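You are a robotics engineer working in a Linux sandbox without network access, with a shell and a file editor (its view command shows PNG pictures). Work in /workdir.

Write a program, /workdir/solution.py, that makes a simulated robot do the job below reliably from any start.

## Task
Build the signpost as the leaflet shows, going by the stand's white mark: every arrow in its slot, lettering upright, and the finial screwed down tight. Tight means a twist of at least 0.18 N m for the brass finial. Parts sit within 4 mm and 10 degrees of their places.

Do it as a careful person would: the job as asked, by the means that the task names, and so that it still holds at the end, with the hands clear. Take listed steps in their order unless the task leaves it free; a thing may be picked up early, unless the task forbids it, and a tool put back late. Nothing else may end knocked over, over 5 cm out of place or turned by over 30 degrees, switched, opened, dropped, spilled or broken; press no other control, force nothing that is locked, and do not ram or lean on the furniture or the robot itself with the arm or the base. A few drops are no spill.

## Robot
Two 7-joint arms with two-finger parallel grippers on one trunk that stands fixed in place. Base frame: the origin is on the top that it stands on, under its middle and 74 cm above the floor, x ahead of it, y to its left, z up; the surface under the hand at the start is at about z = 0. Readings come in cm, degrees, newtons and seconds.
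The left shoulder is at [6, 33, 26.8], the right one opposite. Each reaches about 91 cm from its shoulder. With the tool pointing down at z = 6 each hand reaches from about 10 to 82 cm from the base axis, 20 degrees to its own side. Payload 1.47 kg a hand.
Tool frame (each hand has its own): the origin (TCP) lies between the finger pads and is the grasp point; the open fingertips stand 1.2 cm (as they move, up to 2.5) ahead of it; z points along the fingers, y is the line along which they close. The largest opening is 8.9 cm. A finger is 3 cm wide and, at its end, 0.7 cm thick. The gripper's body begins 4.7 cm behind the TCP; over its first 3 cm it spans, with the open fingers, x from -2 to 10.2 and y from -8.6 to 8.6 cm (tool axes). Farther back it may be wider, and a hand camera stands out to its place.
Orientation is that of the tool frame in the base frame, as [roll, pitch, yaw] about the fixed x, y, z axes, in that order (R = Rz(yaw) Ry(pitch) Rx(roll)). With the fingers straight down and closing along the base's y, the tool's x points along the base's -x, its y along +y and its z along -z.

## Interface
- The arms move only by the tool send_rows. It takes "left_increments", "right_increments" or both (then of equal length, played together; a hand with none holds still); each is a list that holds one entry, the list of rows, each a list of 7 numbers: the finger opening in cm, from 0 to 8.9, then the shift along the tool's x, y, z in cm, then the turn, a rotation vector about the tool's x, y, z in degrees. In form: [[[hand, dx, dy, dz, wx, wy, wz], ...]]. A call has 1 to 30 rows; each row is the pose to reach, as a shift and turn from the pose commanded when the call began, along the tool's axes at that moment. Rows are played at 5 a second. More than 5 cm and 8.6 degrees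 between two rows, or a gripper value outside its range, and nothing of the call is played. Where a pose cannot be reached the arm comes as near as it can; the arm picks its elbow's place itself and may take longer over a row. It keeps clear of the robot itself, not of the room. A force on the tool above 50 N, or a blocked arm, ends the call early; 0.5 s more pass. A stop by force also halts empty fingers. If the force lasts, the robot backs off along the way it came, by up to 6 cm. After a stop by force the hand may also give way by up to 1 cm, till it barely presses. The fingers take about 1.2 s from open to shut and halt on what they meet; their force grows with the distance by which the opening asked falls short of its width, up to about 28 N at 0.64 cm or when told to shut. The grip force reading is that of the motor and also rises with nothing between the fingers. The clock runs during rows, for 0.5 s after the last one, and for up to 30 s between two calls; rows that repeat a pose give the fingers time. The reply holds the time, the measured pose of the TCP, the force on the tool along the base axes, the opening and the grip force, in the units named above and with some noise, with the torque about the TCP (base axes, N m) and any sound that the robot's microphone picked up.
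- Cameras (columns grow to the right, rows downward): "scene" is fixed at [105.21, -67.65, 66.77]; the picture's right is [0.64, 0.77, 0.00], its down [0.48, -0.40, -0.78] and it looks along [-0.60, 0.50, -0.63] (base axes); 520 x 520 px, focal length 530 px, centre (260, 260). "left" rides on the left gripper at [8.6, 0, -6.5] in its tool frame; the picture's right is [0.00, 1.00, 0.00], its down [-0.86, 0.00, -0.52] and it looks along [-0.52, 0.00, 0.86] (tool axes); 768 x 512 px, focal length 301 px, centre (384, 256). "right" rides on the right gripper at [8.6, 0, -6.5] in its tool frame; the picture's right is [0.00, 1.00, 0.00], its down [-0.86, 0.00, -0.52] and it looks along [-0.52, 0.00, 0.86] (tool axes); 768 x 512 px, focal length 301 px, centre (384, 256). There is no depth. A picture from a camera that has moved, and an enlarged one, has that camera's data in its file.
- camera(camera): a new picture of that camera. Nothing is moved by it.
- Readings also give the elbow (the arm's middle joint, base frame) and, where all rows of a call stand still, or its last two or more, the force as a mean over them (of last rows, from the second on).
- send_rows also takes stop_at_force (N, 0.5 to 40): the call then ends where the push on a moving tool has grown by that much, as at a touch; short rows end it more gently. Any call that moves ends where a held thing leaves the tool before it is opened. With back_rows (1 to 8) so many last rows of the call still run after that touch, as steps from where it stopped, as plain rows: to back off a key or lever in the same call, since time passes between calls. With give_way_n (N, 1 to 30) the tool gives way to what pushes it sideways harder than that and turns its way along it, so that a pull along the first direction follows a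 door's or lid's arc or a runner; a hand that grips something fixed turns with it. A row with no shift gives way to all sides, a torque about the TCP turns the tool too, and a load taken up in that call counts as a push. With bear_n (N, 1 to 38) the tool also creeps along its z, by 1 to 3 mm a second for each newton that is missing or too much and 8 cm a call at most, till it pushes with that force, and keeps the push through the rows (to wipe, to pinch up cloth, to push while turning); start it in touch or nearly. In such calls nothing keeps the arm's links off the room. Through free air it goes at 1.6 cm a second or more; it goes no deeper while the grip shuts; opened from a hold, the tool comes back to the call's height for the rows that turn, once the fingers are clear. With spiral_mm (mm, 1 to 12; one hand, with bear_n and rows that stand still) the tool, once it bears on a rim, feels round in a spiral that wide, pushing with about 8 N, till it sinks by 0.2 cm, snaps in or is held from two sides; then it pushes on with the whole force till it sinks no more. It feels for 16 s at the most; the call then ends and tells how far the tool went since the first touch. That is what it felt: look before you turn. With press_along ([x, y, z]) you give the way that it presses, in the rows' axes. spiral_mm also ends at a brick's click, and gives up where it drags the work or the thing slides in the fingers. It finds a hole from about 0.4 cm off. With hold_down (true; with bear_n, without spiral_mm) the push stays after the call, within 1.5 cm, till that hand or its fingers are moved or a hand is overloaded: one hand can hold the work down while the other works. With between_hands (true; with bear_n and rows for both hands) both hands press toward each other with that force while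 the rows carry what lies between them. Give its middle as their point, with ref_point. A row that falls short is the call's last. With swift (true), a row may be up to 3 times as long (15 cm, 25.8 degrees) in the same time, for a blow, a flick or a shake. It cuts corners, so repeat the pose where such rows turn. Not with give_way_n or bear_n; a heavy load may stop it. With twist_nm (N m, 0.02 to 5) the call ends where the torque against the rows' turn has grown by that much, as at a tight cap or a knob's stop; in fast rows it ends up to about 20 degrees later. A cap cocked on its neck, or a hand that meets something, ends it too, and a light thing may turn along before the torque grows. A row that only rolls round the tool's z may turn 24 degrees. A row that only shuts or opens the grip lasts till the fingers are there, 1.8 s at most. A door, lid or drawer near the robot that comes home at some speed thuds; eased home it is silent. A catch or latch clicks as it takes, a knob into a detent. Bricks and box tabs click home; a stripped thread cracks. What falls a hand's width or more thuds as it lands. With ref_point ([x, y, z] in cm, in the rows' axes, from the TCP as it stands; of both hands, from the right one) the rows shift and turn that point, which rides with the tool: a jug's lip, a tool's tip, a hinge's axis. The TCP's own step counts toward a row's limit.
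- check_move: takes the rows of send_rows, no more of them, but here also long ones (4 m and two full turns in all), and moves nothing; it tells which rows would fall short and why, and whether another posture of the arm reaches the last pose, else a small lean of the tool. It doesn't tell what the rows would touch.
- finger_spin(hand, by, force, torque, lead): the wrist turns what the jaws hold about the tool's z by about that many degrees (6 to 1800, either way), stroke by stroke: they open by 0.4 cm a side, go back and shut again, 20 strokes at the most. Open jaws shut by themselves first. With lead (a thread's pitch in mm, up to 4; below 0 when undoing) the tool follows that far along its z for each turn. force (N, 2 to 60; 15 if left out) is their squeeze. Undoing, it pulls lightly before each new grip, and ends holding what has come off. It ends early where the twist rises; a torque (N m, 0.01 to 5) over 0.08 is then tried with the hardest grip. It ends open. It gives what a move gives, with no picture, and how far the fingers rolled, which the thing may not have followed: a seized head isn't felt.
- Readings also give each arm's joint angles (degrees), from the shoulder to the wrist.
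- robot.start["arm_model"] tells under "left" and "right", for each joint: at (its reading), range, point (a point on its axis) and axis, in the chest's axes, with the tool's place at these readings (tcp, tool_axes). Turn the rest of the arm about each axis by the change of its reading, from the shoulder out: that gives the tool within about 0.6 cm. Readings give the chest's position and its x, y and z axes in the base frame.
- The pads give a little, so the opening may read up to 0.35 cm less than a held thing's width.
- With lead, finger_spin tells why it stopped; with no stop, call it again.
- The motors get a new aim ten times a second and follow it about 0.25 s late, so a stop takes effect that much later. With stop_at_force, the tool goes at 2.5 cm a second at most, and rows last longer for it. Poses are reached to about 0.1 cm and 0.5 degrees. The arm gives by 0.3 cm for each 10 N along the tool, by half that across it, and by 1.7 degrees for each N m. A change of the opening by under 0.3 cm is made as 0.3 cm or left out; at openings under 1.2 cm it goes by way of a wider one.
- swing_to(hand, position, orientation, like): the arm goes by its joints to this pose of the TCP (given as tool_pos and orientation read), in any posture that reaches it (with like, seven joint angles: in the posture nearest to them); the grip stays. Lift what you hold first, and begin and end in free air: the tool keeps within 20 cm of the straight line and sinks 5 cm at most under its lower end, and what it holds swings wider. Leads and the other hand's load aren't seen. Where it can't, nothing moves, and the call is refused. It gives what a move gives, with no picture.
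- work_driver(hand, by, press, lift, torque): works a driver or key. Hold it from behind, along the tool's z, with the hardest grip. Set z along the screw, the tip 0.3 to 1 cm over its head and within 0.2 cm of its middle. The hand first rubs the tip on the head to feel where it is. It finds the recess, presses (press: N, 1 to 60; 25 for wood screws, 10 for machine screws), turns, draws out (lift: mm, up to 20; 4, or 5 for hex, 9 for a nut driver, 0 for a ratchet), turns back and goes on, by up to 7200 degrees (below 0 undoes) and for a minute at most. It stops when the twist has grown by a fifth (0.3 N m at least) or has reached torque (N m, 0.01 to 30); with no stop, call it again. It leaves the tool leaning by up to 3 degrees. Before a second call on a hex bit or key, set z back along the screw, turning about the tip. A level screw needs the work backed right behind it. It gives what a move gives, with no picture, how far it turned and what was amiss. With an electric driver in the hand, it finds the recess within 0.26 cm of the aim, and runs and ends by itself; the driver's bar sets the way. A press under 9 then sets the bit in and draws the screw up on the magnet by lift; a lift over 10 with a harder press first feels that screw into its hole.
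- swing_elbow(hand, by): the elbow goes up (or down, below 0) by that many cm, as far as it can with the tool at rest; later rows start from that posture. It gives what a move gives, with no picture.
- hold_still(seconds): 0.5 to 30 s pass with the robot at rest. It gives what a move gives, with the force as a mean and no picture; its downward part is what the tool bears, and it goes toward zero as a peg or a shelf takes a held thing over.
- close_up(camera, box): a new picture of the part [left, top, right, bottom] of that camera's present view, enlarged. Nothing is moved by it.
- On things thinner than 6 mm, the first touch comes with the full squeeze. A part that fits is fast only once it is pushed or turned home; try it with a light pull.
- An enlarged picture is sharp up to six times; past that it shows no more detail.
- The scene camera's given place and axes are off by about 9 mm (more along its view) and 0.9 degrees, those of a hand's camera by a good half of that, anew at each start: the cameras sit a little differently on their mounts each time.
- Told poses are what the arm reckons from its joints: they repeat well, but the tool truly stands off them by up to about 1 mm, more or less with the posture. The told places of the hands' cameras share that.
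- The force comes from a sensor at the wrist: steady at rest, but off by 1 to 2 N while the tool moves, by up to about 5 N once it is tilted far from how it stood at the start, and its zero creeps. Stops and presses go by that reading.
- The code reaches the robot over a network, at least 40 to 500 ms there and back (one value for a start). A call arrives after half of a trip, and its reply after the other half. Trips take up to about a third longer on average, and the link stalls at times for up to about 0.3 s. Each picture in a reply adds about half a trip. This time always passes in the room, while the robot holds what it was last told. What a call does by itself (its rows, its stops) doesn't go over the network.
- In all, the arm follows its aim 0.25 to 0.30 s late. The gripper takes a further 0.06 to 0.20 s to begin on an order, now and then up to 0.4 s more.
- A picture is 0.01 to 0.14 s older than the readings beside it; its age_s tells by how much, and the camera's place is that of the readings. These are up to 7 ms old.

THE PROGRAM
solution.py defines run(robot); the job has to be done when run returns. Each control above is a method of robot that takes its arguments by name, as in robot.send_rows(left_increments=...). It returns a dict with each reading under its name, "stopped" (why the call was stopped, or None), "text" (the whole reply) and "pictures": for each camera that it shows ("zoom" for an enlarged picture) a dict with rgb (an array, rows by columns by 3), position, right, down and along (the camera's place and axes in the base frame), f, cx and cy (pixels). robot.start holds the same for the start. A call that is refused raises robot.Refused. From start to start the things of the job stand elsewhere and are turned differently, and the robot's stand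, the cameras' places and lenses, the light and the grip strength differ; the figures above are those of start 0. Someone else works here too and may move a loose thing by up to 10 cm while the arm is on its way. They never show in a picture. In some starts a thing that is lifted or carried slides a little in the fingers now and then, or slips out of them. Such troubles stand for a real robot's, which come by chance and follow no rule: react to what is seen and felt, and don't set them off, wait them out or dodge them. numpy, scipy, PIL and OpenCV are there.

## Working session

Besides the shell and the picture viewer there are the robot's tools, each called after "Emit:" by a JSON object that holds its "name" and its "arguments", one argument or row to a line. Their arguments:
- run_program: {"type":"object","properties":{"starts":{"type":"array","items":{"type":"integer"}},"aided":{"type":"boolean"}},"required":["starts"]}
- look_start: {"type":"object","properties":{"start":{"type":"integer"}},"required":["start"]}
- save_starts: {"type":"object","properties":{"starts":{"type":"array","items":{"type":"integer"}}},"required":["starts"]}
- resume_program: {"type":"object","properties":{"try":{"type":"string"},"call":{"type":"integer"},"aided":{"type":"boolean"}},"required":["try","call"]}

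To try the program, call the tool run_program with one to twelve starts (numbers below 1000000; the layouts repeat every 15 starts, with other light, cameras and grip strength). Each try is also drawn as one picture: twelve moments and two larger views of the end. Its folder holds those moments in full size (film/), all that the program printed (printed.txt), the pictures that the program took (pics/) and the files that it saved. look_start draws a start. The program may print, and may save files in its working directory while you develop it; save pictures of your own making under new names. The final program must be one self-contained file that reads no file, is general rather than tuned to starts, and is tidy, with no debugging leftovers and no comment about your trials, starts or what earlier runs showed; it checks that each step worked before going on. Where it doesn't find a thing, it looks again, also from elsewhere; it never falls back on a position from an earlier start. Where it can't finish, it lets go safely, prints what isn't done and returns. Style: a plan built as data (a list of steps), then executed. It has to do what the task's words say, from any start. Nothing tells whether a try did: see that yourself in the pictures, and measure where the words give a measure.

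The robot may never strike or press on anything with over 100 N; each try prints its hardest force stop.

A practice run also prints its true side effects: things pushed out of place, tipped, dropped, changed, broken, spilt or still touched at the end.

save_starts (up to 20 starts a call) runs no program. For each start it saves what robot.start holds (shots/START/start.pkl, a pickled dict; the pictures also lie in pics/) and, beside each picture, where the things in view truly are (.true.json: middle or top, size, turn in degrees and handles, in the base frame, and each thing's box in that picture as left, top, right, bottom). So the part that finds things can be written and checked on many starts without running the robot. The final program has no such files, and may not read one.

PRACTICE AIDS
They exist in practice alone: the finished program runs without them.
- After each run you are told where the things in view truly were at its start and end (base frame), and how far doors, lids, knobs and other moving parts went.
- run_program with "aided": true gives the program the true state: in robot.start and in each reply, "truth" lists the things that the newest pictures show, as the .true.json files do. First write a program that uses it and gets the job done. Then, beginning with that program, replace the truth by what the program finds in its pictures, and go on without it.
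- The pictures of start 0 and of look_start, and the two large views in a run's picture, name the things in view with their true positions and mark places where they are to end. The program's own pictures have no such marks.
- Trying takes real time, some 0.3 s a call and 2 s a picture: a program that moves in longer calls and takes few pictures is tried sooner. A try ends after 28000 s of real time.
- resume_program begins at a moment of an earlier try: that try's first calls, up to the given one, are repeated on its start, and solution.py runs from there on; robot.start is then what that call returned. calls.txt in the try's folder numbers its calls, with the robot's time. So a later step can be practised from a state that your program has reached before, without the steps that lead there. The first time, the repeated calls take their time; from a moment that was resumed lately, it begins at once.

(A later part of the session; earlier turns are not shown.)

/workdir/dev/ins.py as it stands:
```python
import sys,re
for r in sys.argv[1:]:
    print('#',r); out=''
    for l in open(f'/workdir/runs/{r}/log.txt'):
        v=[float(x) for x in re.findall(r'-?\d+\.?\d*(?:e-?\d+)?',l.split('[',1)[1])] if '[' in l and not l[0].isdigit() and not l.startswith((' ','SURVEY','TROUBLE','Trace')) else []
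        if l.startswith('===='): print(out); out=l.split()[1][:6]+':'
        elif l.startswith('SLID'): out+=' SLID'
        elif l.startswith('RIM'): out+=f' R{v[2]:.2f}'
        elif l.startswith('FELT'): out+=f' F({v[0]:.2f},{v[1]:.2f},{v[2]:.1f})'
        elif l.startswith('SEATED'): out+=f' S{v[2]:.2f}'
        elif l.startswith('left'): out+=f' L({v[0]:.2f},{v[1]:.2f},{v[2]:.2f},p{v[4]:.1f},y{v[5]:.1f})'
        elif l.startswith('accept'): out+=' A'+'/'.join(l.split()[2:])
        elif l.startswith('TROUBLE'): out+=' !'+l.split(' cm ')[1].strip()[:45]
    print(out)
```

```bash
cd /workdir && for r in 52 54 59 51; do echo "## $r"; grep -E 'TWISTS|SPUN|TURNED|PULLED' runs/031_start$r/log.txt | cut -c1-200; done; echo; grep -v '^[0-9 ]' runs/031_start54/log.txt | sed -n '/==== block at 19.3/,/==== finial/p' | grep -v '^hold\|^sight\|^grip' | cut -c1-160
```

```text
## 52
PULLED True [ 0.02  0.03 -0.02  0.17 -0.2  -0.07]
TURNED -6.599999999999994 [ 0.02 -0.01  0.58  0.05  0.08  5.88] [ 0.3 -0.2 -0.9]
PULLED True [ 0.03 -0.   -0.06 -0.1  -0.   -0.  ]
SPUN None 24.505511118211096 [ 0.5 -0.3 -0.9]
SPUN None 24.356014676190842 [ 1.2 -0.4 -1. ]
SPUN the twist at the wrist rose to the torque asked for 24.235215220325244 [ 0.7 -0.7 -1.4]
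TWISTS [0.24 0.21 0.19 0.19 0.18 0.17 0.2  0.22 0.21 0.2  0.22 0.21 0.22 0.21]
## 54
TURNED 51.3 [  0.04   0.08   0.64   0.05   0.16 -51.1 ] [-0.6  0.7  1. ]
PULLED True [ 0.04  0.01 -0.07  0.4  -0.2  -0.4 ]
SPUN None 24.46492268712304 [-0.7  0.1  0.7]
SPUN None 24.195484830605995 [-0.8  0.1  0.5]
SPUN the twist at the wrist rose to the torque asked for 24.05584635811179 [-1.   0.5  0.6]
TWISTS [0.2  0.2  0.25 0.24 0.24 0.23 0.22 0.23 0.26 0.25 0.22 0.19 0.2  0.17]
## 59
TURNED 260 [ -0.    -0.06   0.57  -0.3    0.22 100.09] [-0.5  0.  -0.3]
PULLED True [-0.05  0.02 -0.05 -0.2   0.1  -0.1 ]
SPUN None 24.393651629546493 [-0.5  0.1 -0.2]
SPUN None 24.033678430378906 [-0.4 -0.2 -0.2]
SPUN the twist at the wrist rose to the torque asked for 23.96449500453957 [-0.4  0.1 -0.1]
TWISTS [0.22 0.24 0.25 0.22 0.2  0.21 0.18 0.18 0.21 0.2  0.22 0.21 0.23 0.24]
## 51
TURNED 210.0 [   0.13   -0.1     0.62    0.43    1.09 -178.88] [-3.5  2.7  2.9]
PULLED True [ 0.01 -0.02 -0.   -0.    0.   -0.1 ]
SPUN None 25.255547796680982 [-0.3  0.   0.1]
SPUN None 24.9646492305811 [-0.3  0.   0.1]
SPUN the twist at the wrist rose to the torque asked for 24.860692713356915 [-0.3  0.1  0. ]
TWISTS [0.28 0.3 ]

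==== block at 19.3 cm [ 51.06 -34.46   3.41] 0.16726079090773227 ('right', False, False)
stand 0.76 152 [ 0.08  0.06 -0.   -0.    0.    0.06]
stand 0.74 154 [-0.11 -0.07 -0.    0.   -0.01 -0.  ]
socket 0.71 406 [ 0.   -0.    0.01  0.03 -0.01  0.02]
socket 0.71 438 [ 0.    0.02  0.01  0.04 -0.01  0.03]
RIM [-0.04 -0.09 -0.57 -0.06  0.09  0.03] [0.4 0.4 0.8]
FELT [ 0.02 -0.01  0.03  0.16  0.09 -1.12] [ 2.2 -0.1  6.1]
SEATED [-0.01 -0.09  0.03  0.02  0.08 -0.26] [ 2.3 -0.1  0.5] [-0.03 -0.04 -0.02]
left block 0.84 199 [ 0.06  0.12 -0.    0.03 -0.06  0.71]
accept 0.84 0.07 0.1
#### saved s12 after call 516
==== pink arrow at 19.5 cm [20.06  8.19  2.99] 1.4025355587716717 ('right', False, False)
stand 0.76 112 [ 0.04  0.01 -0.01 -0.04  0.01  0.04]
socket 0.82 412 [-0.03 -0.03  0.04  0.01 -0.01 -0.01]
socket 0.83 538 [-0.03 -0.03  0.04  0.01 -0.01 -0.02]
RIM [-0.01 -0.02 -0.01  0.11  0.01 -0.06] [-0.6  0.2  1.1]
FELT [ 0.23 -0.13  1.92  0.19  0.11 -0.07] [-0.5  0.6  0.8]
SEATED [ 0.28 -0.2   1.89  0.07  0.12 -0.01] [-0.5  0.5  1. ] [-0.09 -0.07  0.  ]
FELT [ 0.16 -0.27  1.26 -0.31 -0.46 -1.74] [-1.8 -3.9  8.1]
SEATED [ 0.2  -0.24  1.29 -0.42 -0.68 -1.03] [ 0.5 -1.6  1.2] [ 0.03 -0.18  0.14]
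FELT [ 0.1   0.01  0.36  0.63 -1.24 -0.01] [ 0.4 -0.3  1.1]
SEATED [ 0.15 -0.04  0.3   0.6  -1.26 -0.02] [-0.5  0.2  0.3] [-0.01 -0.16 -0.01]
STRAIGHT -0.007426234193371089 0.43536252519319624 False [-0.5 -0.2  0.5]
left pink arrow 0.66 102 [ 0.04  0.16 -0.22  0.77 -4.1   0.7 ]
accept 0.66 0.45 5.7
accept 0.79 0.07 1.0
#### saved s13 after call 564
==== black arrow at 19.5 cm [ 64.27 -36.03   2.98] 1.4215376875308032 ('right', False, False)
stand 0.74 112 [-0.04  0.05 -0.    0.01  0.    0.1 ]
SLID
socket 0.79 385 [ 0.01 -0.04  0.03  0.01 -0.01  0.17]
socket 0.81 507 [ 0.01 -0.04  0.04  0.01 -0.01  0.18]
RIM [-0.04  0.04 -0.38 -0.18  0.07 -0.15] [-0.7  0.2  0.8]
FELT [ 0.02 -0.34 -0.04  0.32  0.52 -3.21] [-0.8  1.2  6.5]
SEATED [-0.06 -0.38 -0.03  0.5   0.29 -2.89] [1.  0.7 1.4] [-0.03 -0.14 -0.08]
STRAIGHT 0.30527592290568323 -2.226139412857675 True [2.8 0.5 0.6]
left black arrow 0.76 81 [-0.06  0.06  0.3  -1.09  2.24 -0.25]
accept 0.76 0.56 2.8
accept 0.83 0.06 2.1
#### saved s14 after call 601
==== roof at 21.7 cm [22.38 -8.32  2.43] 1.1427335548942492 ('right', False, False)
stand 0.83 113 [ 0.01 -0.02 -0.01 -0.    0.    0.33]
stand 0.75 146 [ 0.01  0.04  0.    0.01 -0.    0.09]
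socket 0.8 124 [-0.05 -0.02  0.02 -0.01 -0.01 -0.  ]
socket 0.8 124 [-0.05 -0.03  0.03 -0.02 -0.01 -0.  ]
SEATED [ 0.01 -0.01 -0.06 -0.19  0.1   0.03] [-0.6  0.4  0.8] [-0.07 -0.06 -0.04]
left roof 0.78 103 [-0.05  0.09  0.03  0.2  -0.15 -0.  ]
accept 0.78 0.04 0.1
#### saved s15 after call 631
==== finial at 24.0 cm [11.4   3.91  2.99] 6.552070621136982 ('right', False, True)
```

```bash
cd /workdir && grep -B14 -A6 'TROUBLE' runs/031_start53/log.txt | cut -c1-230 | head -40; echo; grep -B9 -A1 'TROUBLE' runs/031_start59/log.txt | cut -c1-230 | head -30; grep -A12 'TROUBLE' runs/031_start59/log.txt | head -0;  grep -E '==== roof' runs/031_start59/log.txt; python3 dev/ins.py runs/031_start* 2>&1 | tail -30 | cut -c1-200
```

```text
accept 0.86 0.18 0.3
#### saved s8 after call 359
==== block at 15.9 cm [ 49.51 -34.02   3.38] 1.180258695972419 ('right', False, False)
360 send_rows right {'rows': 3, 'last': [8.9, -0.0, 0.0, 0.0, 0.0, 0.0, -0.0]} -> [42.66, -19.0, 32.31] [179.8, -22.3, 87.0] F [0.3, 0.3, 0.1] T [-0.06, 0.02, 0.01] o 8.84 0.1 
361 swing_to right {'position': [50.9, -35.6, 32.0], 'orientation': [-180.0, -22.5, 131.9], 'like': [-10.7, 9.1, -0.2, 90.0, 13.5, 98.9, -142.9]} -> [50.94, -35.6, 32.02] [-179.9, -22.5, 132.1] F [0.5, 0.7, 0.1] T [-0.11, 0.05, 0.
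362 pic right None None
stand 0.82 92 [-0.03  0.03 -0.    0.   -0.    0.  ]
363 send_rows right {'rows': 3, 'last': [5.9, 0.0, 0.0, 0.0, 0.0, -0.0, -0.0]} -> [50.93, -35.6, 32.0] [-179.9, -22.5, 132.0] F [0.5, 0.2, 0.2] T [-0.04, 0.05, 0.01] o 5.84 0.1 
364 check right ok
365 send_rows right {'stop_at_force': 7, 'rows': 6, 'last': [5.9, -7.01, 0.01, 16.93, 0.0, -0.0, -0.0]} -> [50.91, -35.59, 13.69] [-179.9, -22.5, 132.1] F [0.5, 0.2, 0.1] T [-0.06, 0.05, 0.03] o 5.84 0.0 
366 pic right None None
sight block 0.89 357 [-0.01  0.03  0.03  0.   -0.04  0.03]
367 send_rows right {'stop_at_force': 7, 'rows': 2, 'last': [5.9, -1.89, 0.03, 4.6, 0.01, -0.04, -0.03]} -> [50.94, -35.49, 8.7] [-179.9, -22.5, 132.1] F [0.4, 0.2, 0.1] T [-0.05, 0.03, 0.03] o 5.84 0.2 
368 send_rows right {'stop_at_force': 7, 'rows': 2, 'last': [5.9, -1.34, 0.0, 3.23, -0.0, -0.0, 0.0]} -> [50.94, -35.59, 7.56] [-180.0, -22.5, 132.1] F [-0.1, -0.4, 1.6] T [-0.03, 0.0, 0.01] o 5.84 0.1 stopped in row 2 (right hand
TROUBLE block at 15.9 cm the right arm was stopped: stopped in row 2 (right hand): the force on the tool changed by as much as was asked; the commanded pose now lies on the row's line, as far along as the tool got
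369 send_rows right {'stop_at_force': 7, 'rows': 8, 'last': [5.9, 9.38, -0.01, -22.58, -0.04, -0.02, 0.14]} -> [50.89, -35.47, 31.99] [-179.9, -22.4, 132.0] F [0.3, 0.2, 0.0] T [-0.04, 0.03, 0.0] o 5.84 0.1 
370 send_rows right {'rows': 3, 'last': [8.9, 0.0, 0.0, 0.0, -0.0, -0.0, -0.0]} -> [50.9, -35.48, 32.0] [-179.9, -22.5, 132.0] F [0.4, 0.1, 0.1] T [-0.03, 0.03, 0.0] o 8.84 0.0 
371 swing_to right {'position': [20.7, 13.6, 41.2], 'orientation': [173.3, -2.4, 45.3], 'like': [75.8, 5.8, 0.4, 79.7, -7.1, 95.9, 30.4]} -> [20.71, 13.55, 41.22] [173.2, -2.4, 45.1] F [0.2, -0.1, -0.4] T [0.01, -0.01, -0.01] o 8.
372 pic right None None
373 swing_to right {'position': [40.5, -5.3, 43.2], 'orientation': [175.1, -2.1, 45.2], 'like': [41.2, -5.9, 0.2, 90.5, -4.7, 93.1, -4.0]} -> [40.5, -5.29, 43.26] [175.2, -2.1, 45.2] F [0.4, 0.0, 0.2] T [-0.02, 0.04, -0.01] o 8.84
374 pic right None None

584 check right ok
585 send_rows right {'stop_at_force': 7, 'rows': 6, 'last': [6.7, 7.99, 0.45, 18.28, 0.0, 0.0, 0.0]} -> [21.67, -8.56, 12.6] [-179.9, -0.2, -119.7] F [-0.7, 0.2, -0.4] T [-0.02, -0.11, 0.0] o 6.68 0.1 
586 pic right None None
sight roof 0.87 177 [ 0.03 -0.02 -0.02  0.03  0.06  0.03]
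587 send_rows right {'stop_at_force': 7, 'rows': 2, 'last': [6.7, 0.03, -0.03, 5.02, -0.05, -0.04, -0.03]} -> [21.68, -8.62, 7.6] [-180.0, -0.2, -119.7] F [-0.4, 0.0, -0.5] T [-0.01, -0.07, 0.0] o 6.68 0.0 
588 send_rows right {'stop_at_force': 7, 'rows': 1, 'last': [6.7, 0.0, -0.0, 3.5, 0.0, -0.0, -0.0]} -> [21.68, -8.56, 4.08] [-179.9, -0.2, -119.7] F [-0.6, 0.2, -0.7] T [-0.03, -0.09, 0.0] o 6.68 0.1 
589 send_rows right {'rows': 3, 'last': [0.0, -0.0, 0.0, 0.0, 0.0, -0.0, -0.0]} -> [21.73, -8.56, 4.13] [180.0, -0.1, -119.3] F [-0.6, 0.2, -0.4] T [-0.03, -0.08, -0.01] o 0.0 16.6 
grip 0.0 5.8 16.6
590 send_rows right {'rows': 3, 'last': [6.7, -0.0, 0.0, 0.0, 0.0, -0.0, -0.0]} -> [21.74, -8.64, 4.1] [180.0, 0.0, -119.3] F [-0.7, 0.0, -0.3] T [-0.01, -0.11, -0.01] o 6.63 0.0 
TROUBLE roof at 21.7 cm the fingers missed the roof
591 send_rows right {'stop_at_force': 7, 'rows': 9, 'last': [6.7, -8.04, -0.41, -26.8, 0.05, 0.04, 0.03]} -> [26.01, -1.78, 30.86] [180.0, 0.0, -119.3] F [-0.5, -0.2, -0.3] T [0.02, -0.07, -0.01] o 6.63 0.0 
==== roof at 21.7 cm [21.5  -8.9   2.42] 1.2372994802744706 ('right', False, False)
==== roof at 21.7 cm [21.4   0.09  2.4 ] 0.7449126964787547 ('right', False, False)
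# runs/031_start46
Traceback (most recent call last):
  File "/workdir/dev/ins.py", line 4, in <module>
    for l in open(f'/workdir/runs/{r}/log.txt'):
             ~~~~^^^^^^^^^^^^^^^^^^^^^^^^^^^^^^
FileNotFoundError: [Errno 2] No such file or directory: '/workdir/runs/runs/031_start46/log.txt'
```

```bash
cd /workdir; wc -l dev/src/*.py; cat dev/build.sh; cat dev/ed.py; cat dev/spy.py; cat dev/t_build.py
```

```text
    11 dev/src/00_head.py
   139 dev/src/10_geometry.py
   333 dev/src/20_arm.py
   181 dev/src/30_shapes.py
   178 dev/src/40_vision.py
   226 dev/src/45_search.py
    58 dev/src/48_lettering.py
   134 dev/src/50_scene.py
   370 dev/src/60_planner.py
    56 dev/src/65_plan.py
   169 dev/src/70_worker.py
   195 dev/src/80_handler.py
   298 dev/src/85_builder.py
     8 dev/src/90_run.py
  2356 total
#!/bin/bash
# build.sh [test file that overrides run]
cd /workdir
: > solution.py
first=1
for f in dev/src/*.py "$@"; do
  [ $first = 1 ] || printf '\n\n' >> solution.py
  first=0; cat $f >> solution.py
done
python3 -m py_compile solution.py && wc -l solution.py
import glob
def F(n): return glob.glob(f'/workdir/dev/src/{n}_*.py')[0]
def sub(n,a,b,new):
    p=F(n); s=open(p).read(); i=s.index(a); j=s.index(b,i+1) if b else len(s); open(p,'w').write(s[:i]+new+s[j:])
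def rep(n,a,b):
    p=F(n); s=open(p).read(); assert a in s,a; open(p,'w').write(s.replace(a,b))
import pickle
np.set_printoptions(suppress=True,linewidth=200,precision=2)
LOG=open('log.txt','w')
def log(*a): print(*a,file=LOG,flush=True)
class Spy:
    def __init__(s,robot): s.r=robot; s.start=robot.start; s.Refused=robot.Refused; s.n=0; s.truth=[]
    def init(s,robot,start): s.__init__(robot); s.start=start; return s
    def __getattr__(s,name):
        def call(**k):
            s.n+=1; h=k.get('hand') or k.get('camera') or ('left' if 'left_increments' in k else 'right')
            d={a:(np.round(b,1).tolist() if isinstance(b,(list,float)) else b) for a,b in k.items() if 'increments' not in a and a not in('hand','camera','box')}
            if name=='send_rows': R=k[h+'_increments'][0]; d['rows']=len(R); d['last']=np.round(R[-1],2).tolist()
            try: r=getattr(s.r,name)(**k)
            except s.Refused as e: log(s.n,name,h,d,'REFUSED',e); raise
            if 'truth' in r and r.get('pictures'): s.truth.append(r['truth'])
            if name=='check_move': log(s.n,'check',h,r['text'].replace('\n',' | ')[:600] if 'hand would fall short' in r['text'] else 'ok')
            elif name=='close_up': log(s.n,'pic',h,r.get(h+'_tool_pos'),r.get(h+'_orientation'))
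            else: log(s.n,name,h,d,'->',r.get(h+'_tool_pos'),r.get(h+'_orientation'),'F',r.get(h+'_ft_force'),'T',r.get(h+'_wrist_torque'),'o',r.get(h+'_opening'),r.get(h+'_grasp_force'),r['stopped'] or '',*[l for l in r['text'].split('\n') if l and not l.split(':')[0] in r])
            return r
        return call
def record(w,arm,views,others):
    r=arm.robot; T=[t for tr in r.truth[-len(views):] for t in (tr['things'] if isinstance(tr,dict) else tr)]
    T=[t for t in T if norm(np.array(t['centre'])-arm.load_pose[:3,3])<2]
    if T: log('   truth-load',np.array(T[0]['centre'])-arm.load_pose[:3,3],T[0]['tilt'])
    with open('holds.pkl','ab') as f: pickle.dump(dict(n=r.n,kind=arm.load.kind,pose=arm.pose,taken=arm.taken,others=others,truth=T[:1],views=[dict(pose=v.pose,f=v.f,centre=v.centre,blinds=v.blinds,wobble=v.wobble) for v in views]),f)
import traceback,os
def dump(w,name,robot):
    pickle.dump(dict(things=[vars(t) for t in w.scene.things],mounts=[a.mount for a in w.arms],fixed=w.fixed.mount,n=robot.n,grips=[a.grip for a in w.arms]),open(name+'.pkl','wb'))
    log('#### saved',name,'after call',robot.n)
def restore(w,path):
    d=pickle.load(open(path,'rb')); w.scene.things=[Thing(**t) for t in d['things']]; w.right.robot.n=d['n']
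    w.fixed.mount=d.get('fixed')
    for a,m in zip(w.arms,d['mounts']): a.mount=m
    for a,m in zip(w.arms,d.get('grips',())): a.grip=m
def run(robot):
    robot=Spy(robot); first=0; res=open('/workdir/dev/resume.txt').read().split(); trouble=None
    if 'arm_model' not in robot.start or robot.start['clock']>1:
        R=dict(pickle.load(open(f"/workdir/shots/{int(res[0].split('start')[1])%15}/start.pkl",'rb'))); w=Builder(Spy.__new__(Spy).init(robot,R)); w.right.readings.update({k:v for k,v in robot.start.items() if k not in('pictures','arm_model')})
        for a in w.arms: a.aim=a.pose=a.told_pose(); a.robot=robot
        first=int(res[1]); restore(w,f'/workdir/runs/{res[0]}/s{first}.pkl')
    else: w=Builder(robot); trouble=Astray('start')
    sv=w.survey
    def survey(): sv(); dump(w,f'v{robot.n}',robot); log('SURVEY lacks',{k:w.scene.lacking(k) for k in COUNTS if w.scene.lacking(k)},'mirages',[(m.kind,m.at) for m in w.scene.mirages])
    w.survey=survey
    try:
        for k,step in list(enumerate(make_plan()))[first:]:
            if not w.achieve(step,trouble): print('NOT DONE',step); break
            dump(w,f's{k+1}',robot); trouble=None
        w.finish()
    except Exception: log(traceback.format_exc()); print(traceback.format_exc()[-400:])
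```

```bash
cd /workdir; cat dev/src/85_builder.py dev/src/90_run.py
```

```text
# ---------------------------------------------------------------- building the signpost

TIGHT = 0.18                # the least twist (N m) of a tight finial,
FIRM = 0.27                 # and the twist that it is turned to
PATIENCE = 24               # the weight of the troubles after which a step is given up


def nearest_alike(kind, pose, to):
    """Of the poses that look the same as this one, the one that is turned least from another."""
    return max((pose @ alike for alike in SYMMETRIES[kind]), key=lambda twin: np.sum(twin[:3, :3] * to[:3, :3]))


class Builder(Handler):
    """Puts the parts in their places, step by step."""

    def sighting_poses(self, arm, planner, over, socket):
        """Two poses beside the one over the socket, from which the camera sees the socket well."""
        points = np.r_[skin(hand_boxes(arm.span), 0.8), apply(arm.hold, skin(arm.load.shape.bulk, 0.5))]
        blinds = hand_boxes(arm.span)[:10] + moved(arm.hold, arm.load.shape.bulk)
        sight, counts = unit(apply(over, CAMERA_AT) - apply(socket.pose, socket.shape.hull).mean(0)), {}
        for way in range(0, 360, 30):
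            path = np.array([shift(*share * 4.5 * level(way)) @ over for share in np.linspace(0, 1, 6)])
            if planner.relief.margins(path, points).min() > 1:
                counts[way] = len(arm.lens.outline(socket.shape, inv(path[-1]) @ socket.pose, blinds)[0])

        def merit(ways):
            return min(map(counts.get, ways)) * norm(np.cross(level(ways[0]) - level(ways[1]), sight)) ** 0.5

        ways = max(itertools.combinations(counts, 2), key=merit, default=counts)
        return [shift(*4.5 * level(way)) @ over for way in ways]

    def sight(self, arm, opening):
        """A view of an opening and the load, which also tells how the load sits."""
        middle = arm.load_pose[:3, 3]
        view = arm.picture(0.6 * opening + 0.4 * middle, 12 + 1.4 * norm(middle - opening))
        self.check_hold(arm, view)
        return view

    def find_seat(self, arm, step, socket, views):
        """Fits the post's tip, or the block that takes an arrow; returns the load's place by it."""
        stand, slotted = self.scene.stand, step.kind == "arrow"
        others = self.scene.blinds(socket.pose, arm.load, socket, stand) + moved(stand.pose, stand.shape.solids) * slotted
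        found = fit(socket.shape, socket.pose, views, others, (0.2, 0.2, 0.04, 0.1, 0.1, 2 if slotted else 0.2),
                    (0.25, 0.15, 0.1, 0.06))
        log("socket", round(found.score, 2), found.count, to_step(inv(socket.pose) @ found.pose))
        if found.score < 0.45:
            raise Astray("the stand is not where it was")
        frame = nearest_alike("block", found.pose, stand.pose) @ shift(z=-step.block_height * slotted)
        seat = nearest_alike(step.kind, frame @ step.seat, arm.load_pose)
        return shift(*seat[:3, 3]) @ upright(seat)

    def line_up(self, arm, step):
        """Brings the load just over its opening, and looks at that from both sides; returns the socket and views."""
        thing, scene, planner = arm.load, self.scene, self.planner(arm.load)
        route = planner.way_down(arm, [scene.stand.pose @ step.seat])
        if route is None:
            raise Stuck(f"the {thing} can't be put in its place as it is held")
        seat = inv(scene.stand.pose) @ route.tool @ arm.hold
        self.approach(arm, route)
        self.vet(arm)
        self.check_hold(arm)
        self.check_scene(arm.picture(scene.stand.at + 10 * UP, 45))
        socket, seat = Thing("tip", scene.stand.pose), scene.stand.pose @ seat
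        if step.kind == "arrow":
            socket = min(scene.all("block"), key=lambda block: norm(block.at - scene.stand.at - step.height * UP))
        over = shift(z=step.entry + (3.3 if step.kind in ("collar", "block") else 1.5)) @ seat @ inv(arm.hold)
        arm.go(over, **GUARD)
        views = []
        for pose in self.sighting_poses(arm, planner, over, socket):
            arm.go(over, pose)
            views.append(self.sight(arm, apply(seat, step.lead) + step.entry * UP))
        arm.go(over)
        return socket, views

    def touch_down(self, arm, step, socket, views):
        """Lowers the load from over its opening to well within it; returns its place, and whether it met anything."""
        seat = self.find_seat(arm, step, socket, views)
        arm.go(shift(z=step.entry + 1.5 * HOVER) @ seat @ inv(arm.hold), stride=1, **GUARD)
        views.append(self.sight(arm, apply(arm.load_pose, step.lead)))
        seat = self.find_seat(arm, step, socket, views)
        arm.go(shift(z=step.entry + HOVER) @ seat @ inv(arm.hold), stride=0.5, **GUARD)
        met = arm.move(shift(z=-HOVER - 1.1) @ arm.aim, **FEEL)
        if met:
            log("RIM", to_step(inv(shift(z=step.entry) @ seat) @ arm.load_pose), arm.reading("ft_force"))
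        return seat, bool(met)

    def feel_in(self, arm, force, radius):
        """Bears down and feels round; a load that stays on the rim may turn in the fingers by that."""
        hold = arm.hold
        arm.feel_down(force, radius)
        self.check_hold(arm)
        if apart(hold, arm.hold)[1] > 5:
            raise Replan(f"the {arm.load} has turned in the fingers")

    def enter(self, arm, step):
        """Gets the load onto the post or into its slot, feeling round where it meets the rim; returns its place."""
        socket, views = self.line_up(arm, step)
        for radius in (2.5, 3.5, 4.5):
            seat, met = self.touch_down(arm, step, socket, views)
            if not met:
                return seat
            height = arm.pose[2, 3]
            self.feel_in(arm, 5, radius)
            log("FELT", to_step(inv(seat) @ arm.load_pose), arm.reading("ft_force"))
            if arm.pose[2, 3] < height - 0.5 and step.gap(arm.load_pose, seat) < step.entry - 0.6:
                return seat
            arm.go(shift(z=1.5 * HOVER) @ arm.aim, stride=0.5)
        raise Stuck(f"the {arm.load} won't go into its place")

    def insert(self, arm, step):
        """Slides the load down the post, or its slot, till it rests in its place; a jam is eased by turning it."""
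        seat, slotted = self.enter(arm, step), step.kind == "arrow"

        def left():
            return step.gap(arm.load_pose, seat)

        for jams in range(6):
            if left() < 2.5 or not arm.move(shift(z=HOVER - left()) @ arm.aim, **GUARD):
                arm.move(shift(z=-max(left(), 0) - 0.7) @ arm.aim, **FEEL)
            log("SEATED", to_step(inv(seat) @ arm.load_pose), arm.reading("ft_force"), arm.reading("wrist_torque"))
            if not -0.4 < left() < 0.25:
                self.check_hold(arm)
            if left() < 0.25 + 0.1 * jams:
                break
            pose = arm.load_pose
            eased = upright(pose) @ turn(y=-min(1 + jams, 3) * slotted) @ inv(pose)
            eased[:3, 3] = 0
            arm.move(about(apply(pose, step.lead + UP), eased) @ arm.aim)
            self.feel_in(arm, 6 + jams, 2.5)
            log("FELT", to_step(inv(seat) @ arm.load_pose), arm.reading("ft_force"))
        doubtful = slotted and not -0.4 < left() < 0.25
        if left() > 0.8 or slant(inv(seat) @ arm.load_pose) > 9 or (doubtful and not self.is_caught(arm, seat[:3, 0])):
            raise Stuck(f"the {arm.load} does not come to rest in its place")
        if slotted:
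            self.straighten(arm, step, seat)

    def straighten(self, arm, step, seat):
        """Turns a seated arrow, within its play, till it points exactly its way from the post."""
        post, pose = apply(seat, [-ARROW_OUT, 0, 0]), arm.load_pose
        way = self.scene.stand.pose @ step.seat
        aside = (post - pose[:3, 3]) @ way[:3, 1] * way[:3, 1]
        turning = turn(z=heading(way[:3, :3].T @ pose[:3, 0]))
        stopped = arm.move(shift(*aside) @ about(pose[:3, 3], inv(turning)) @ arm.aim, **FEEL)
        log("STRAIGHT", aside @ way[:3, 1], to_step(turning)[5], bool(stopped), arm.reading("ft_force"))

    def start_thread(self, arm, step):
        """Gives the finial its first turn on the stud, and tries it with a light pull."""
        socket, views = self.line_up(arm, step)
        seat, met = self.touch_down(arm, step, socket, views)
        if met:
            start, room = arm.aim, min(arm.limits[6, 1] - 15 - arm.joints[6], 260)
            arm.move(*[shift(z=-0.06 - PITCH * angle / 360) @ about(arm.load_pose[:3, 3], turn(z=-angle)) @ start
                       for angle in np.linspace(0, room, 38)])
            log("TURNED", room, to_step(inv(seat) @ arm.load_pose), arm.reading("ft_force"))
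        if not (met and self.is_caught(arm, UP)):
            raise Stuck("the finial doesn't take the thread")

    def twist(self, arm):
        """Turns the finial with the hardest grip; returns the twist that it bears."""
        def torque():
            return arm.reading("wrist_torque")[2]

        zero = np.mean([arm.set_grip(arm.grip) or torque() for _ in range(5)])
        start, twists = arm.aim, []
        arm.set_grip(0)
        while len(twists) < 14 and np.mean([0, 0, *twists][-2:]) < FIRM:
            arm.move(arm.aim @ turn(z=1.5))
            twists.append(torque() - zero)
        arm.set_grip(arm.span + SPARE)
        arm.go(start)
        log("TWISTS", np.array(twists))
        return max(np.mean(twists[-2:]) * (len(twists) < 14), np.mean(twists[-8:]))

    def screw(self, arm, step):
        """Screws the finial down and tight."""
        self.start_thread(arm, step)
        for _ in range(7):
            stopped = arm.spin(1000, FIRM)
            log("SPUN", stopped, arm.load_pose[2, 3], arm.reading("ft_force"))
            if stopped or arm.load_pose[2, 3] < step.height - 0.2:
                twist = self.twist(arm)
                print(f"the finial bears a twist of {twist:.2f} N m")
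                if twist >= TIGHT:
                    return
        print("not done: the finial is not tight")

    def mount(self, arm, step):
        """Puts the load in its place on the stand, and sees that it sits there."""
        thing = arm.load
        (self.screw if step.kind == "finial" else self.insert)(arm, step)
        thing.seat = step.seat
        found = self.let_go(arm)
        if not self.accept(step, thing, found) and not self.find_seated(step, thing):
            raise Astray(f"the {thing} is not in its place")

    def accept(self, step, thing, found):
        """Counts a part as mounted if its fit shows it in its place."""
        stand = self.scene.stand.pose
        seat = nearest_alike(step.kind, stand @ step.seat, found.pose)
        distance, angle = norm(apply(seat, step.lead) - apply(found.pose, step.lead)), slant(inv(seat) @ found.pose)
        log("accept", round(found.score, 2), round(distance, 2), round(angle, 1))
        if found.score < 0.55 or distance > 0.38 or angle > 9:
            return False
        thing.pose = shift(*found.pose[:2, 3], seat[2, 3]) @ upright(found.pose)
        thing.seat = inv(stand) @ thing.pose
        return True

    def find_seated(self, step, thing):
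        """Looks whether a part that has left the fingers is in its place; if not, it counts as lost."""
        thing.pose, thing.seat = self.scene.stand.pose @ step.seat, step.seat
        self.scene.things.remove(thing)
        self.ready(self.right)
        if not self.accept(step, thing, self.scene.confirm(thing, self.close_views(thing, []), 0.3)):
            return False
        self.scene.things.append(thing)
        return True

    def next_leg(self, step):
        """The part for a step, and its next carry."""
        scene = self.scene
        things = [thing for thing in scene.loose(step.kind) if thing.colour == step.colour]
        if not things:
            raise Astray(f"no {step.name} is to be seen")
        for thing in sorted(things, key=lambda thing: norm(thing.at - scene.stand.at)):
            planner = self.planner(thing)
            leg = planner.next_leg(scene.stand.pose @ step.seat)
            log("====", step, thing.at, planner.cost, leg and (leg.arm.name, leg.pushed, leg.stage is not None))
            if leg:
                return thing, leg
        raise Astray(f"there is no way to take hold of the {step.name}")

    def is_done(self, step):
        return any(thing.seat is not None and norm(thing.seat[:3, 3] - step.seat[:3, 3]) < 1
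                   for thing in self.scene.all(step.kind))

    def perform(self, step):
        """Brings a part to its place, setting it down on the way where it needs a new grasp."""
        for arm in self.arms:
            if arm.load:
                self.ready(arm)
                self.mount(arm, step)
        for _ in range(7):
            if self.is_done(step):
                return
            thing, leg = self.next_leg(step)
            self.ready(leg.arm)
            if leg.pushed:
                self.push(thing, leg)
                continue
            self.fetch(thing, leg)
            if leg.stage is None:
                self.mount(leg.arm, step)
            else:
                self.set_down(leg.arm, [leg.stage])
        raise Trouble(f"the {step.name} is getting no nearer to its place")

    def recover(self, step, trouble):
        """Gets the hands clear after a trouble, and the scene up to date."""
        for arm in self.arms:
            lost = arm.load if arm.load and not arm.grips_load else None
            if lost:
                arm.load = None
            self.rise(arm)
            if lost:
                self.find_seated(step, lost)
        if not isinstance(trouble, (Replan, Stuck)):
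            self.survey()
        for arm in self.arms:
            if arm.load and isinstance(trouble, Stuck):
                self.ready(arm)
                self.put_aside(arm)

    def achieve(self, step, trouble=None):
        """Performs a step, and tries again where something goes wrong; tells whether it is done."""
        patience = PATIENCE
        while patience > 0:
            try:
                if trouble:
                    self.recover(step, trouble)
                self.perform(step)
                return True
            except Trouble as new:
                trouble, patience = new, patience - new.weight
                print(f"{step}: {trouble}")
                log("TROUBLE", step, trouble)
        return False

    def finish(self):
        """Sets down what is still held, and takes the hands away."""
        for arm in self.arms:
            try:
                self.rise(arm)
                if arm.load and arm.grips_load:
                    self.ready(arm)
                    self.put_aside(arm)
                self.park(arm)
            except Trouble as trouble:
                print(trouble)
def run(robot):
    builder, plan = Builder(robot), make_plan()
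    trouble = Astray("nothing has been seen yet")
    while plan and builder.achieve(plan[0], trouble):
        plan, trouble = plan[1:], None
    builder.finish()
    for step in plan:
        print(f"not done: {step}")
```

```bash
cd /workdir; cat dev/src/00_head.py dev/src/20_arm.py
```

```text
"""Builds the garden signpost as its leaflet shows."""
import itertools
import time
from dataclasses import dataclass, replace
from functools import lru_cache

import cv2
import numpy as np
from scipy.linalg import block_diag
from scipy.optimize import linear_sum_assignment
from scipy.spatial.transform import Rotation
# ---------------------------------------------------------------- the arms

WIDE = 8.9
SETTLE = 0.3                                # seconds for the arm to come to rest before a picture
CAMERA_AT = np.array([8.6, 0.0, -6.5])
SIGHT_LEAN = 14.0                           # from the tool's z to the middle of what the fingers leave in view
BEHIND = np.array([-0.707, -0.707, 0.0])    # the way from the robot to the wall at its back
BACK_ROOM = 30.0                            # how far that way a joint or a hand may go


class Trouble(Exception):
    """A step went wrong; it may be tried again."""
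    weight = 3


class Astray(Trouble):
    """A thing is not where it was last seen."""


class Replan(Trouble):
    """The way that was planned won't do."""
    weight = 1


class Stuck(Trouble):
    """A part needs a new grasp to get into its place."""


@lru_cache(maxsize=None)
def hand_boxes(opening):
    """The gripper's shape in the tool's frame; the first ten boxes are the fingers, their ends first."""
    tip, gap = finger_tip(opening), opening / 2
    knuckle = 5.4 + 0.34 * opening
    ends, links = [], []
    for side in (-1, 1):
        ends += [box((-1.55, 1.55), (side * gap, side * (gap + 0.7)), (tip - 4.0, tip)),
                 box((-0.9, 0.9), (side * gap, side * (gap + 1.4)), (tip - 4.0, tip - 0.85))]
        links += [box((-1.6, 1.6), (side * gap, side * (gap + 1.9)), (tip - 5.4, tip - 3.6)),
                  box((-1.6, 1.6), (side * min(gap, 3.0), side * (gap + 3.6)), (-5.5, tip - 5.2)),
                  box((-0.9, 0.9), (side * 4.0, side * knuckle), (-8.0, tip - 6.0))]
    body = [box((-2.5, 2.5), (-5.0, 5.0), (-8.0, -4.7)),
            box((-3.7, 3.7), (-5.0, 5.0), (-15.0, -8.0)),
            box((-4.2, 4.2), (-5.2, 5.2), (-24.0, -15.0)),
            box((-5.6, -3.0), (-1.7, 1.7), (-11.9, -8.2)),
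            box((3.0, 8.0), (-1.0, 1.0), (-12.5, -8.5)),
            box((7.2, 10.8), (-2.2, 2.2), (-9.8, -6.6))]
    return ends + links + body


def finger_tip(opening):
    """How far the fingertips stand ahead of the TCP."""
    return float(np.interp(opening, [0, 1.2, 3, 5, 7, 8.9], [2.45, 2.47, 2.42, 2.2, 1.8, 1.2]))


@lru_cache(maxsize=None)
def hand_points(opening):
    boxes = hand_boxes(opening)
    return np.r_[skin(boxes[:4], 0.35), skin(boxes[4:], 0.85)]


def facing(eye, target, yaw):
    """The tool's pose in which its camera looks from the eye at the target and stands out toward yaw."""
    along = unit(target - eye)
    right = unit(np.cross(along, level(yaw)))
    pose = shift(*eye)
    pose[:3, :3] = np.c_[np.cross(right, along), right, along]
    return pose @ turn(y=SIGHT_LEAN) @ shift(*-CAMERA_AT)


class Camera:
    """One of the robot's cameras."""

    def __init__(self, robot, name, readings):
        self.robot, self.name = robot, name
        self.lens = View(readings["pictures"][name], self)
        self.mount = None                       # how the camera sits off its told place, once that is measured

    def zoom(self, target, width):
        """A view that spans the width about a point, which is given in the same frame as the lens."""
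        lens = self.lens
        pixel, depth = lens.project(target)
        size = np.clip(width * lens.f / depth / lens.size[0], 1 / 6, 1) * lens.size
        corner = np.clip(pixel - size / 2, 0, lens.size - size)
        reply = self.robot.close_up(camera=self.name, box=np.r_[corner, corner + size].round().tolist())
        return View(reply["pictures"]["zoom"], self)


class Arm(Camera):
    """One arm with the camera on its hand: its readings, its kinematics and its moves."""

    def __init__(self, robot, name, readings):
        super().__init__(robot, name, readings)
        self.readings = readings
        model = readings["arm_model"][name]
        chest = shift(*readings["chest position"])
        chest[:3, :3] = np.transpose(readings["chest axes"])
        self.zero = np.array(model["at"])
        self.limits = np.array(model["range"])
        self.pivots = apply(chest, model["point"])
        self.axes = np.array(model["axis"]) @ chest[:3, :3].T
        self.axes /= norm(self.axes, axis=1, keepdims=True)
        tool = shift(*model["tcp"])
        tool[:3, :3] = np.transpose(model["tool_axes"])
        self.tool = chest @ tool
        self.pose = self.told_pose()            # where the tool is,
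        self.aim = self.pose                    # and where it was last sent
        self.grip = WIDE
        self.route = None                       # the way by which the hand last went down
        self.load = None                        # the thing in the fingers,
        self.hold, self.span = None, 0.0        # its pose in the tool's frame, and its width between them
        self.taken = None                       # that pose, and its covariance, when the thing was taken
        self.lens.told = inv(self.pose) @ self.lens.told
        self.neighbour = []                     # the room that the other arm takes while it is parked

    def reading(self, name):
        return np.array(self.readings[f"{self.name}_{name}"], float)

    def told_pose(self):
        pose = shift(*self.reading("tool_pos"))
        pose[:3, :3] = Rotation.from_euler("xyz", self.reading("orientation"), degrees=True).as_matrix()
        return pose

    @property
    def joints(self):
        return self.reading("joint angles")

    @property
    def opening(self):
        return float(self.reading("opening"))

    def forward(self, joints):
        """The tool's pose, and a point and the direction of each joint's axis."""
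        link, pivots, axes = np.eye(4), [], []
        for pivot, axis, angle in zip(self.pivots, self.axes, np.radians(joints - self.zero)):
            pivots.append(link[:3, :3] @ pivot + link[:3, 3])
            axes.append(link[:3, :3] @ axis)
            step = np.eye(4)
            step[:3, :3] = cv2.Rodrigues(axis * angle)[0]
            step[:3, 3] = pivot - step[:3, :3] @ pivot
            link = link @ step
        return link @ self.tool, np.array(pivots), np.array(axes)

    def solve(self, pose, joints):
        """Joint angles near these that reach the pose with the elbow up and off the wall."""
        low, high = self.limits[:, 0] + 9.0, self.limits[:, 1] - 9.0
        low[:6], high[:5] = (-105, -75, -80, 27, -115, 14), (105, 100, 80, 170, 115)
        joints = np.clip(joints, low, high)
        for count in range(40):
            tool, pivots, axes = self.forward(joints)
            twist = cv2.Rodrigues(pose[:3, :3] @ tool[:3, :3].T)[0].ravel()
            miss = np.r_[pose[:3, 3] - tool[:3, 3], 20 * twist]
            slopes = np.radians(np.r_[np.cross(axes, tool[:3, 3] - pivots).T, 20 * axes.T])
            back = pivots[3] @ BEHIND - BACK_ROOM
            backing = np.radians(np.cross(axes, pivots[3] - pivots) @ BEHIND) * (np.arange(7) < 3)
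            beyond = joints - np.clip(joints, low, high)
            rows = np.r_[slopes, [backing * 0.2 * (back > 0)], np.diag(0.3 * (beyond != 0)),
                         [np.eye(7)[2] * 0.003], np.eye(7) * 0.012]
            wants = np.r_[miss, -0.2 * max(back, 0), -0.3 * beyond, -0.003 * joints[2], np.zeros(7)]
            step = np.linalg.solve(rows.T @ rows, rows.T @ wants)
            joints = joints + step * min(1.0, 25 / (np.abs(step).max() + 1e-9))
            if np.abs(step).max() < 0.1 or (count > 15 and norm(miss) > 3):
                break
        return joints if norm(miss) < 0.15 and back < 1.0 and np.abs(beyond).max() < 1.5 else None

    def postures(self, pose):
        """Yields the usual postures that reach a pose, the least twisted wrist first."""
        way = pose[:3, 3] - 20 * pose[:3, 2] - self.pivots[0]
        seed = np.array([heading(way) * self.axes[0, 2], 0.0, 0.0, 100.0, 0.0, 80.0, 0.0])
        tool, _, axes = self.forward(seed)
        roll = (heading(pose[:3, 1]) - heading(tool[:3, 1])) * np.sign(axes[6, 2])
        roll = (roll + 180) % 360 - 180
        for seed[6] in [roll] + [roll - 360 * np.sign(roll)] * int(abs(roll) > 110):
            joints = self.solve(pose, seed)
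            if joints is not None:
                yield joints

    def links(self, joints):
        """The ends of the arm's links from the shoulder to the wrist."""
        pivots = self.forward(joints)[1]
        return [(pivots[a], pivots[b]) for a, b in ((1, 3), (3, 5), (5, 6))]

    def bulk(self, joints, opening=WIDE):
        """The room that the arm takes, as boxes."""
        boxes = moved(self.forward(joints)[0], hand_boxes(opening))
        for start, end in [(self.pivots[0] * [1, 1, 0], self.pivots[0]), *self.links(joints)]:
            pose = shift(*start) @ turn(z=heading(end - start)) @ turn(y=np.degrees(np.arccos(unit(end - start)[2])))
            boxes += moved(pose, [box((-5.5, 5.5), (-5.5, 5.5), (-3, norm(end - start) + 4))])
        return boxes

    def leeway(self, joints, room):
        """By how much the arm keeps off the wall, the robot and the other arm, and its links off the boxes."""
        bones = np.concatenate([np.linspace(*ends, 7) for ends in self.links(joints)])
        hand = apply(self.forward(joints)[0], corners(hand_boxes(3.0)[10:]))
        return min(distances(bones, room).min() - 7.5, distances(bones, self.neighbour).min() - 9.0,
                   distances(hand, self.neighbour).min() - 5.0,
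                   3 * (BACK_ROOM + 1.5 - (np.r_[bones, hand] @ BEHIND).max()))

    def follow(self, poses, joints, room):
        """The posture at the last of the poses, if the arm can go through them clear of the boxes; else None."""
        for pose in poses:
            joints = self.solve(pose, joints)
            if joints is None or self.leeway(joints, room) < 0:
                return None
        return joints

    def strain(self, tools):
        """What it costs that the arm is folded or stretched at each of many poses; endless if out of reach."""
        wrist = apply(inv(self.tool), self.pivots[5])
        length = norm(self.pivots[3] - self.pivots[1]) + norm(self.pivots[5] - self.pivots[3]) + norm(wrist[:2])
        stretch = norm(tools[..., :3, 3] + wrist[2] * tools[..., :3, 2] - self.pivots[1], axis=-1) / length
        return np.where(stretch < 1, ((stretch - 0.66) / 0.3) ** 2, np.inf)

    @property
    def reluctance(self):
        """What it costs to use this arm."""
        return 1.5 * (self.name == "left") + 2.0 * (self.mount is None)

    @property
    def load_pose(self):
        return self.pose @ self.hold

    @property
    def down(self):
        """The way down in the tool's axes."""
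        return (-self.aim[2, :3]).tolist()

    @property
    def grips_load(self):
        return abs(self.opening - self.span) < 0.35

    def outline(self):
        """The corners of the hand and its load, in the tool's frame."""
        load = moved(self.hold, self.load.shape.bulk) if self.load else []
        return corners(hand_boxes(round(self.opening, 1)) + load)

    def note(self, reply):
        self.readings.update({key: value for key, value in reply.items() if key != "pictures"})
        self.pose = self.told_pose()
        return reply

    def rows_to(self, poses, stride=3.5):
        """Rows that lead through the poses in straight lines, each with the pose that it reaches."""
        path, last = [], self.aim
        for pose in poses:
            step = to_step(inv(last) @ pose)
            count = int(max(1, np.ceil(norm(step[:3]) / stride), np.ceil(norm(step[3:]) / 7)))
            path += [last @ from_step(step * k / count) for k in range(1, count + 1)]
            last = pose
        return path

    def rows(self, path):
        rows = [[float(self.grip), *map(float, to_step(inv(self.aim) @ pose))] for pose in path]
        return {f"{self.name}_increments": [rows]}

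    def move(self, *poses, stride=3.5, **options):
        """Goes through the poses; returns why it was stopped, or None."""
        path = self.rows_to(poses, stride)
        for first in range(0, len(path), 30):
            piece, before = path[first:first + 30], self.aim
            reply = self.note(self.robot.send_rows(**self.rows(piece), **options))
            self.aim = piece[-1]
            distance, angle = apart(self.aim, self.pose)
            if reply["stopped"]:
                self.aim = self.pose
                return reply["stopped"]
            if "out of reach" in reply["text"] and (distance > 0.5 or angle > 3):
                self.aim = self.pose
                return "out of reach"
            if apart(before, self.aim)[0] > 2.0 and (distance > 0.1 or angle > 0.4):
                self.aim = self.aim @ from_step(0.7 * to_step(inv(self.aim) @ self.pose))
        return None

    def go(self, *poses, **options):
        """A move through free air."""
        stopped = self.move(*poses, **options)
        if stopped:
            raise (Replan if stopped == "out of reach" else Trouble)(f"the {self.name} arm was stopped: {stopped}")

    def swing_to(self, pose, joints):
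        angles = Rotation.from_matrix(pose[:3, :3]).as_euler("xyz", degrees=True)
        reply = self.note(self.robot.swing_to(hand=self.name, position=pose[:3, 3].tolist(),
                                              orientation=angles.tolist(), like=joints.tolist()))
        self.aim = self.pose if reply["stopped"] else pose
        return reply["stopped"]

    def swing(self, pose, joints, splits=2):
        """Goes to a pose by the joints, in parts if need be; tells whether the robot found a way."""
        start, stopped = (self.pose, self.joints), None
        try:
            stopped = self.swing_to(pose, joints)
            if stopped and (self.grips_load or not self.load):
                self.swing_to(*start)
        except self.robot.Refused:
            half = (self.joints + joints) / 2
            if not stopped:
                return (splits > 0 and self.swing(self.forward(half)[0], half, splits - 1)
                        and self.swing(pose, joints, splits - 1))
        if stopped:
            raise Trouble(f"the {self.name} arm was stopped: {stopped}")
        return True

    def swing_by(self, vias, pose, joints):
        return all(self.swing(self.forward(via)[0], via) for via in vias) and self.swing(pose, joints)

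    def picture(self, target, width):
        """A view that spans the width about a point."""
        time.sleep(SETTLE)
        view = self.zoom(apply(inv(self.pose), target), width)
        self.pose = view.told @ inv(self.lens.told)
        view.blinds = moved(self.pose, hand_boxes(round(self.opening, 1))[:10]) + self.neighbour
        view.load = moved(self.pose @ self.hold, self.load.shape.bulk) if self.load else []
        return view

        self.grip = min(max(opening, 0.0), WIDE)
        self.note(self.robot.send_rows(**self.rows([self.aim] * 3)))

    def can_go(self, *poses):
        reply = self.robot.check_move(**self.rows(self.rows_to(poses)))
        return f"{self.name} hand would fall short" not in reply["text"]

    def spin(self, angle, torque):
        """Screws what is between the fingers; returns why that was stopped, or None."""
        reply = self.note(self.robot.finger_spin(hand=self.name, by=angle, force=20, torque=torque,
                                                 lead=10 * PITCH * np.sign(angle)))
        self.aim, self.grip = self.pose, self.opening
        return reply["stopped"]

    def feel_down(self, force, radius):
        """Bears down, and feels round in a spiral where the load meets a rim."""
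        self.note(self.robot.send_rows(**self.rows([self.aim] * 2), bear_n=force, spiral_mm=radius,
                                       press_along=self.down))
        self.aim = self.pose
```

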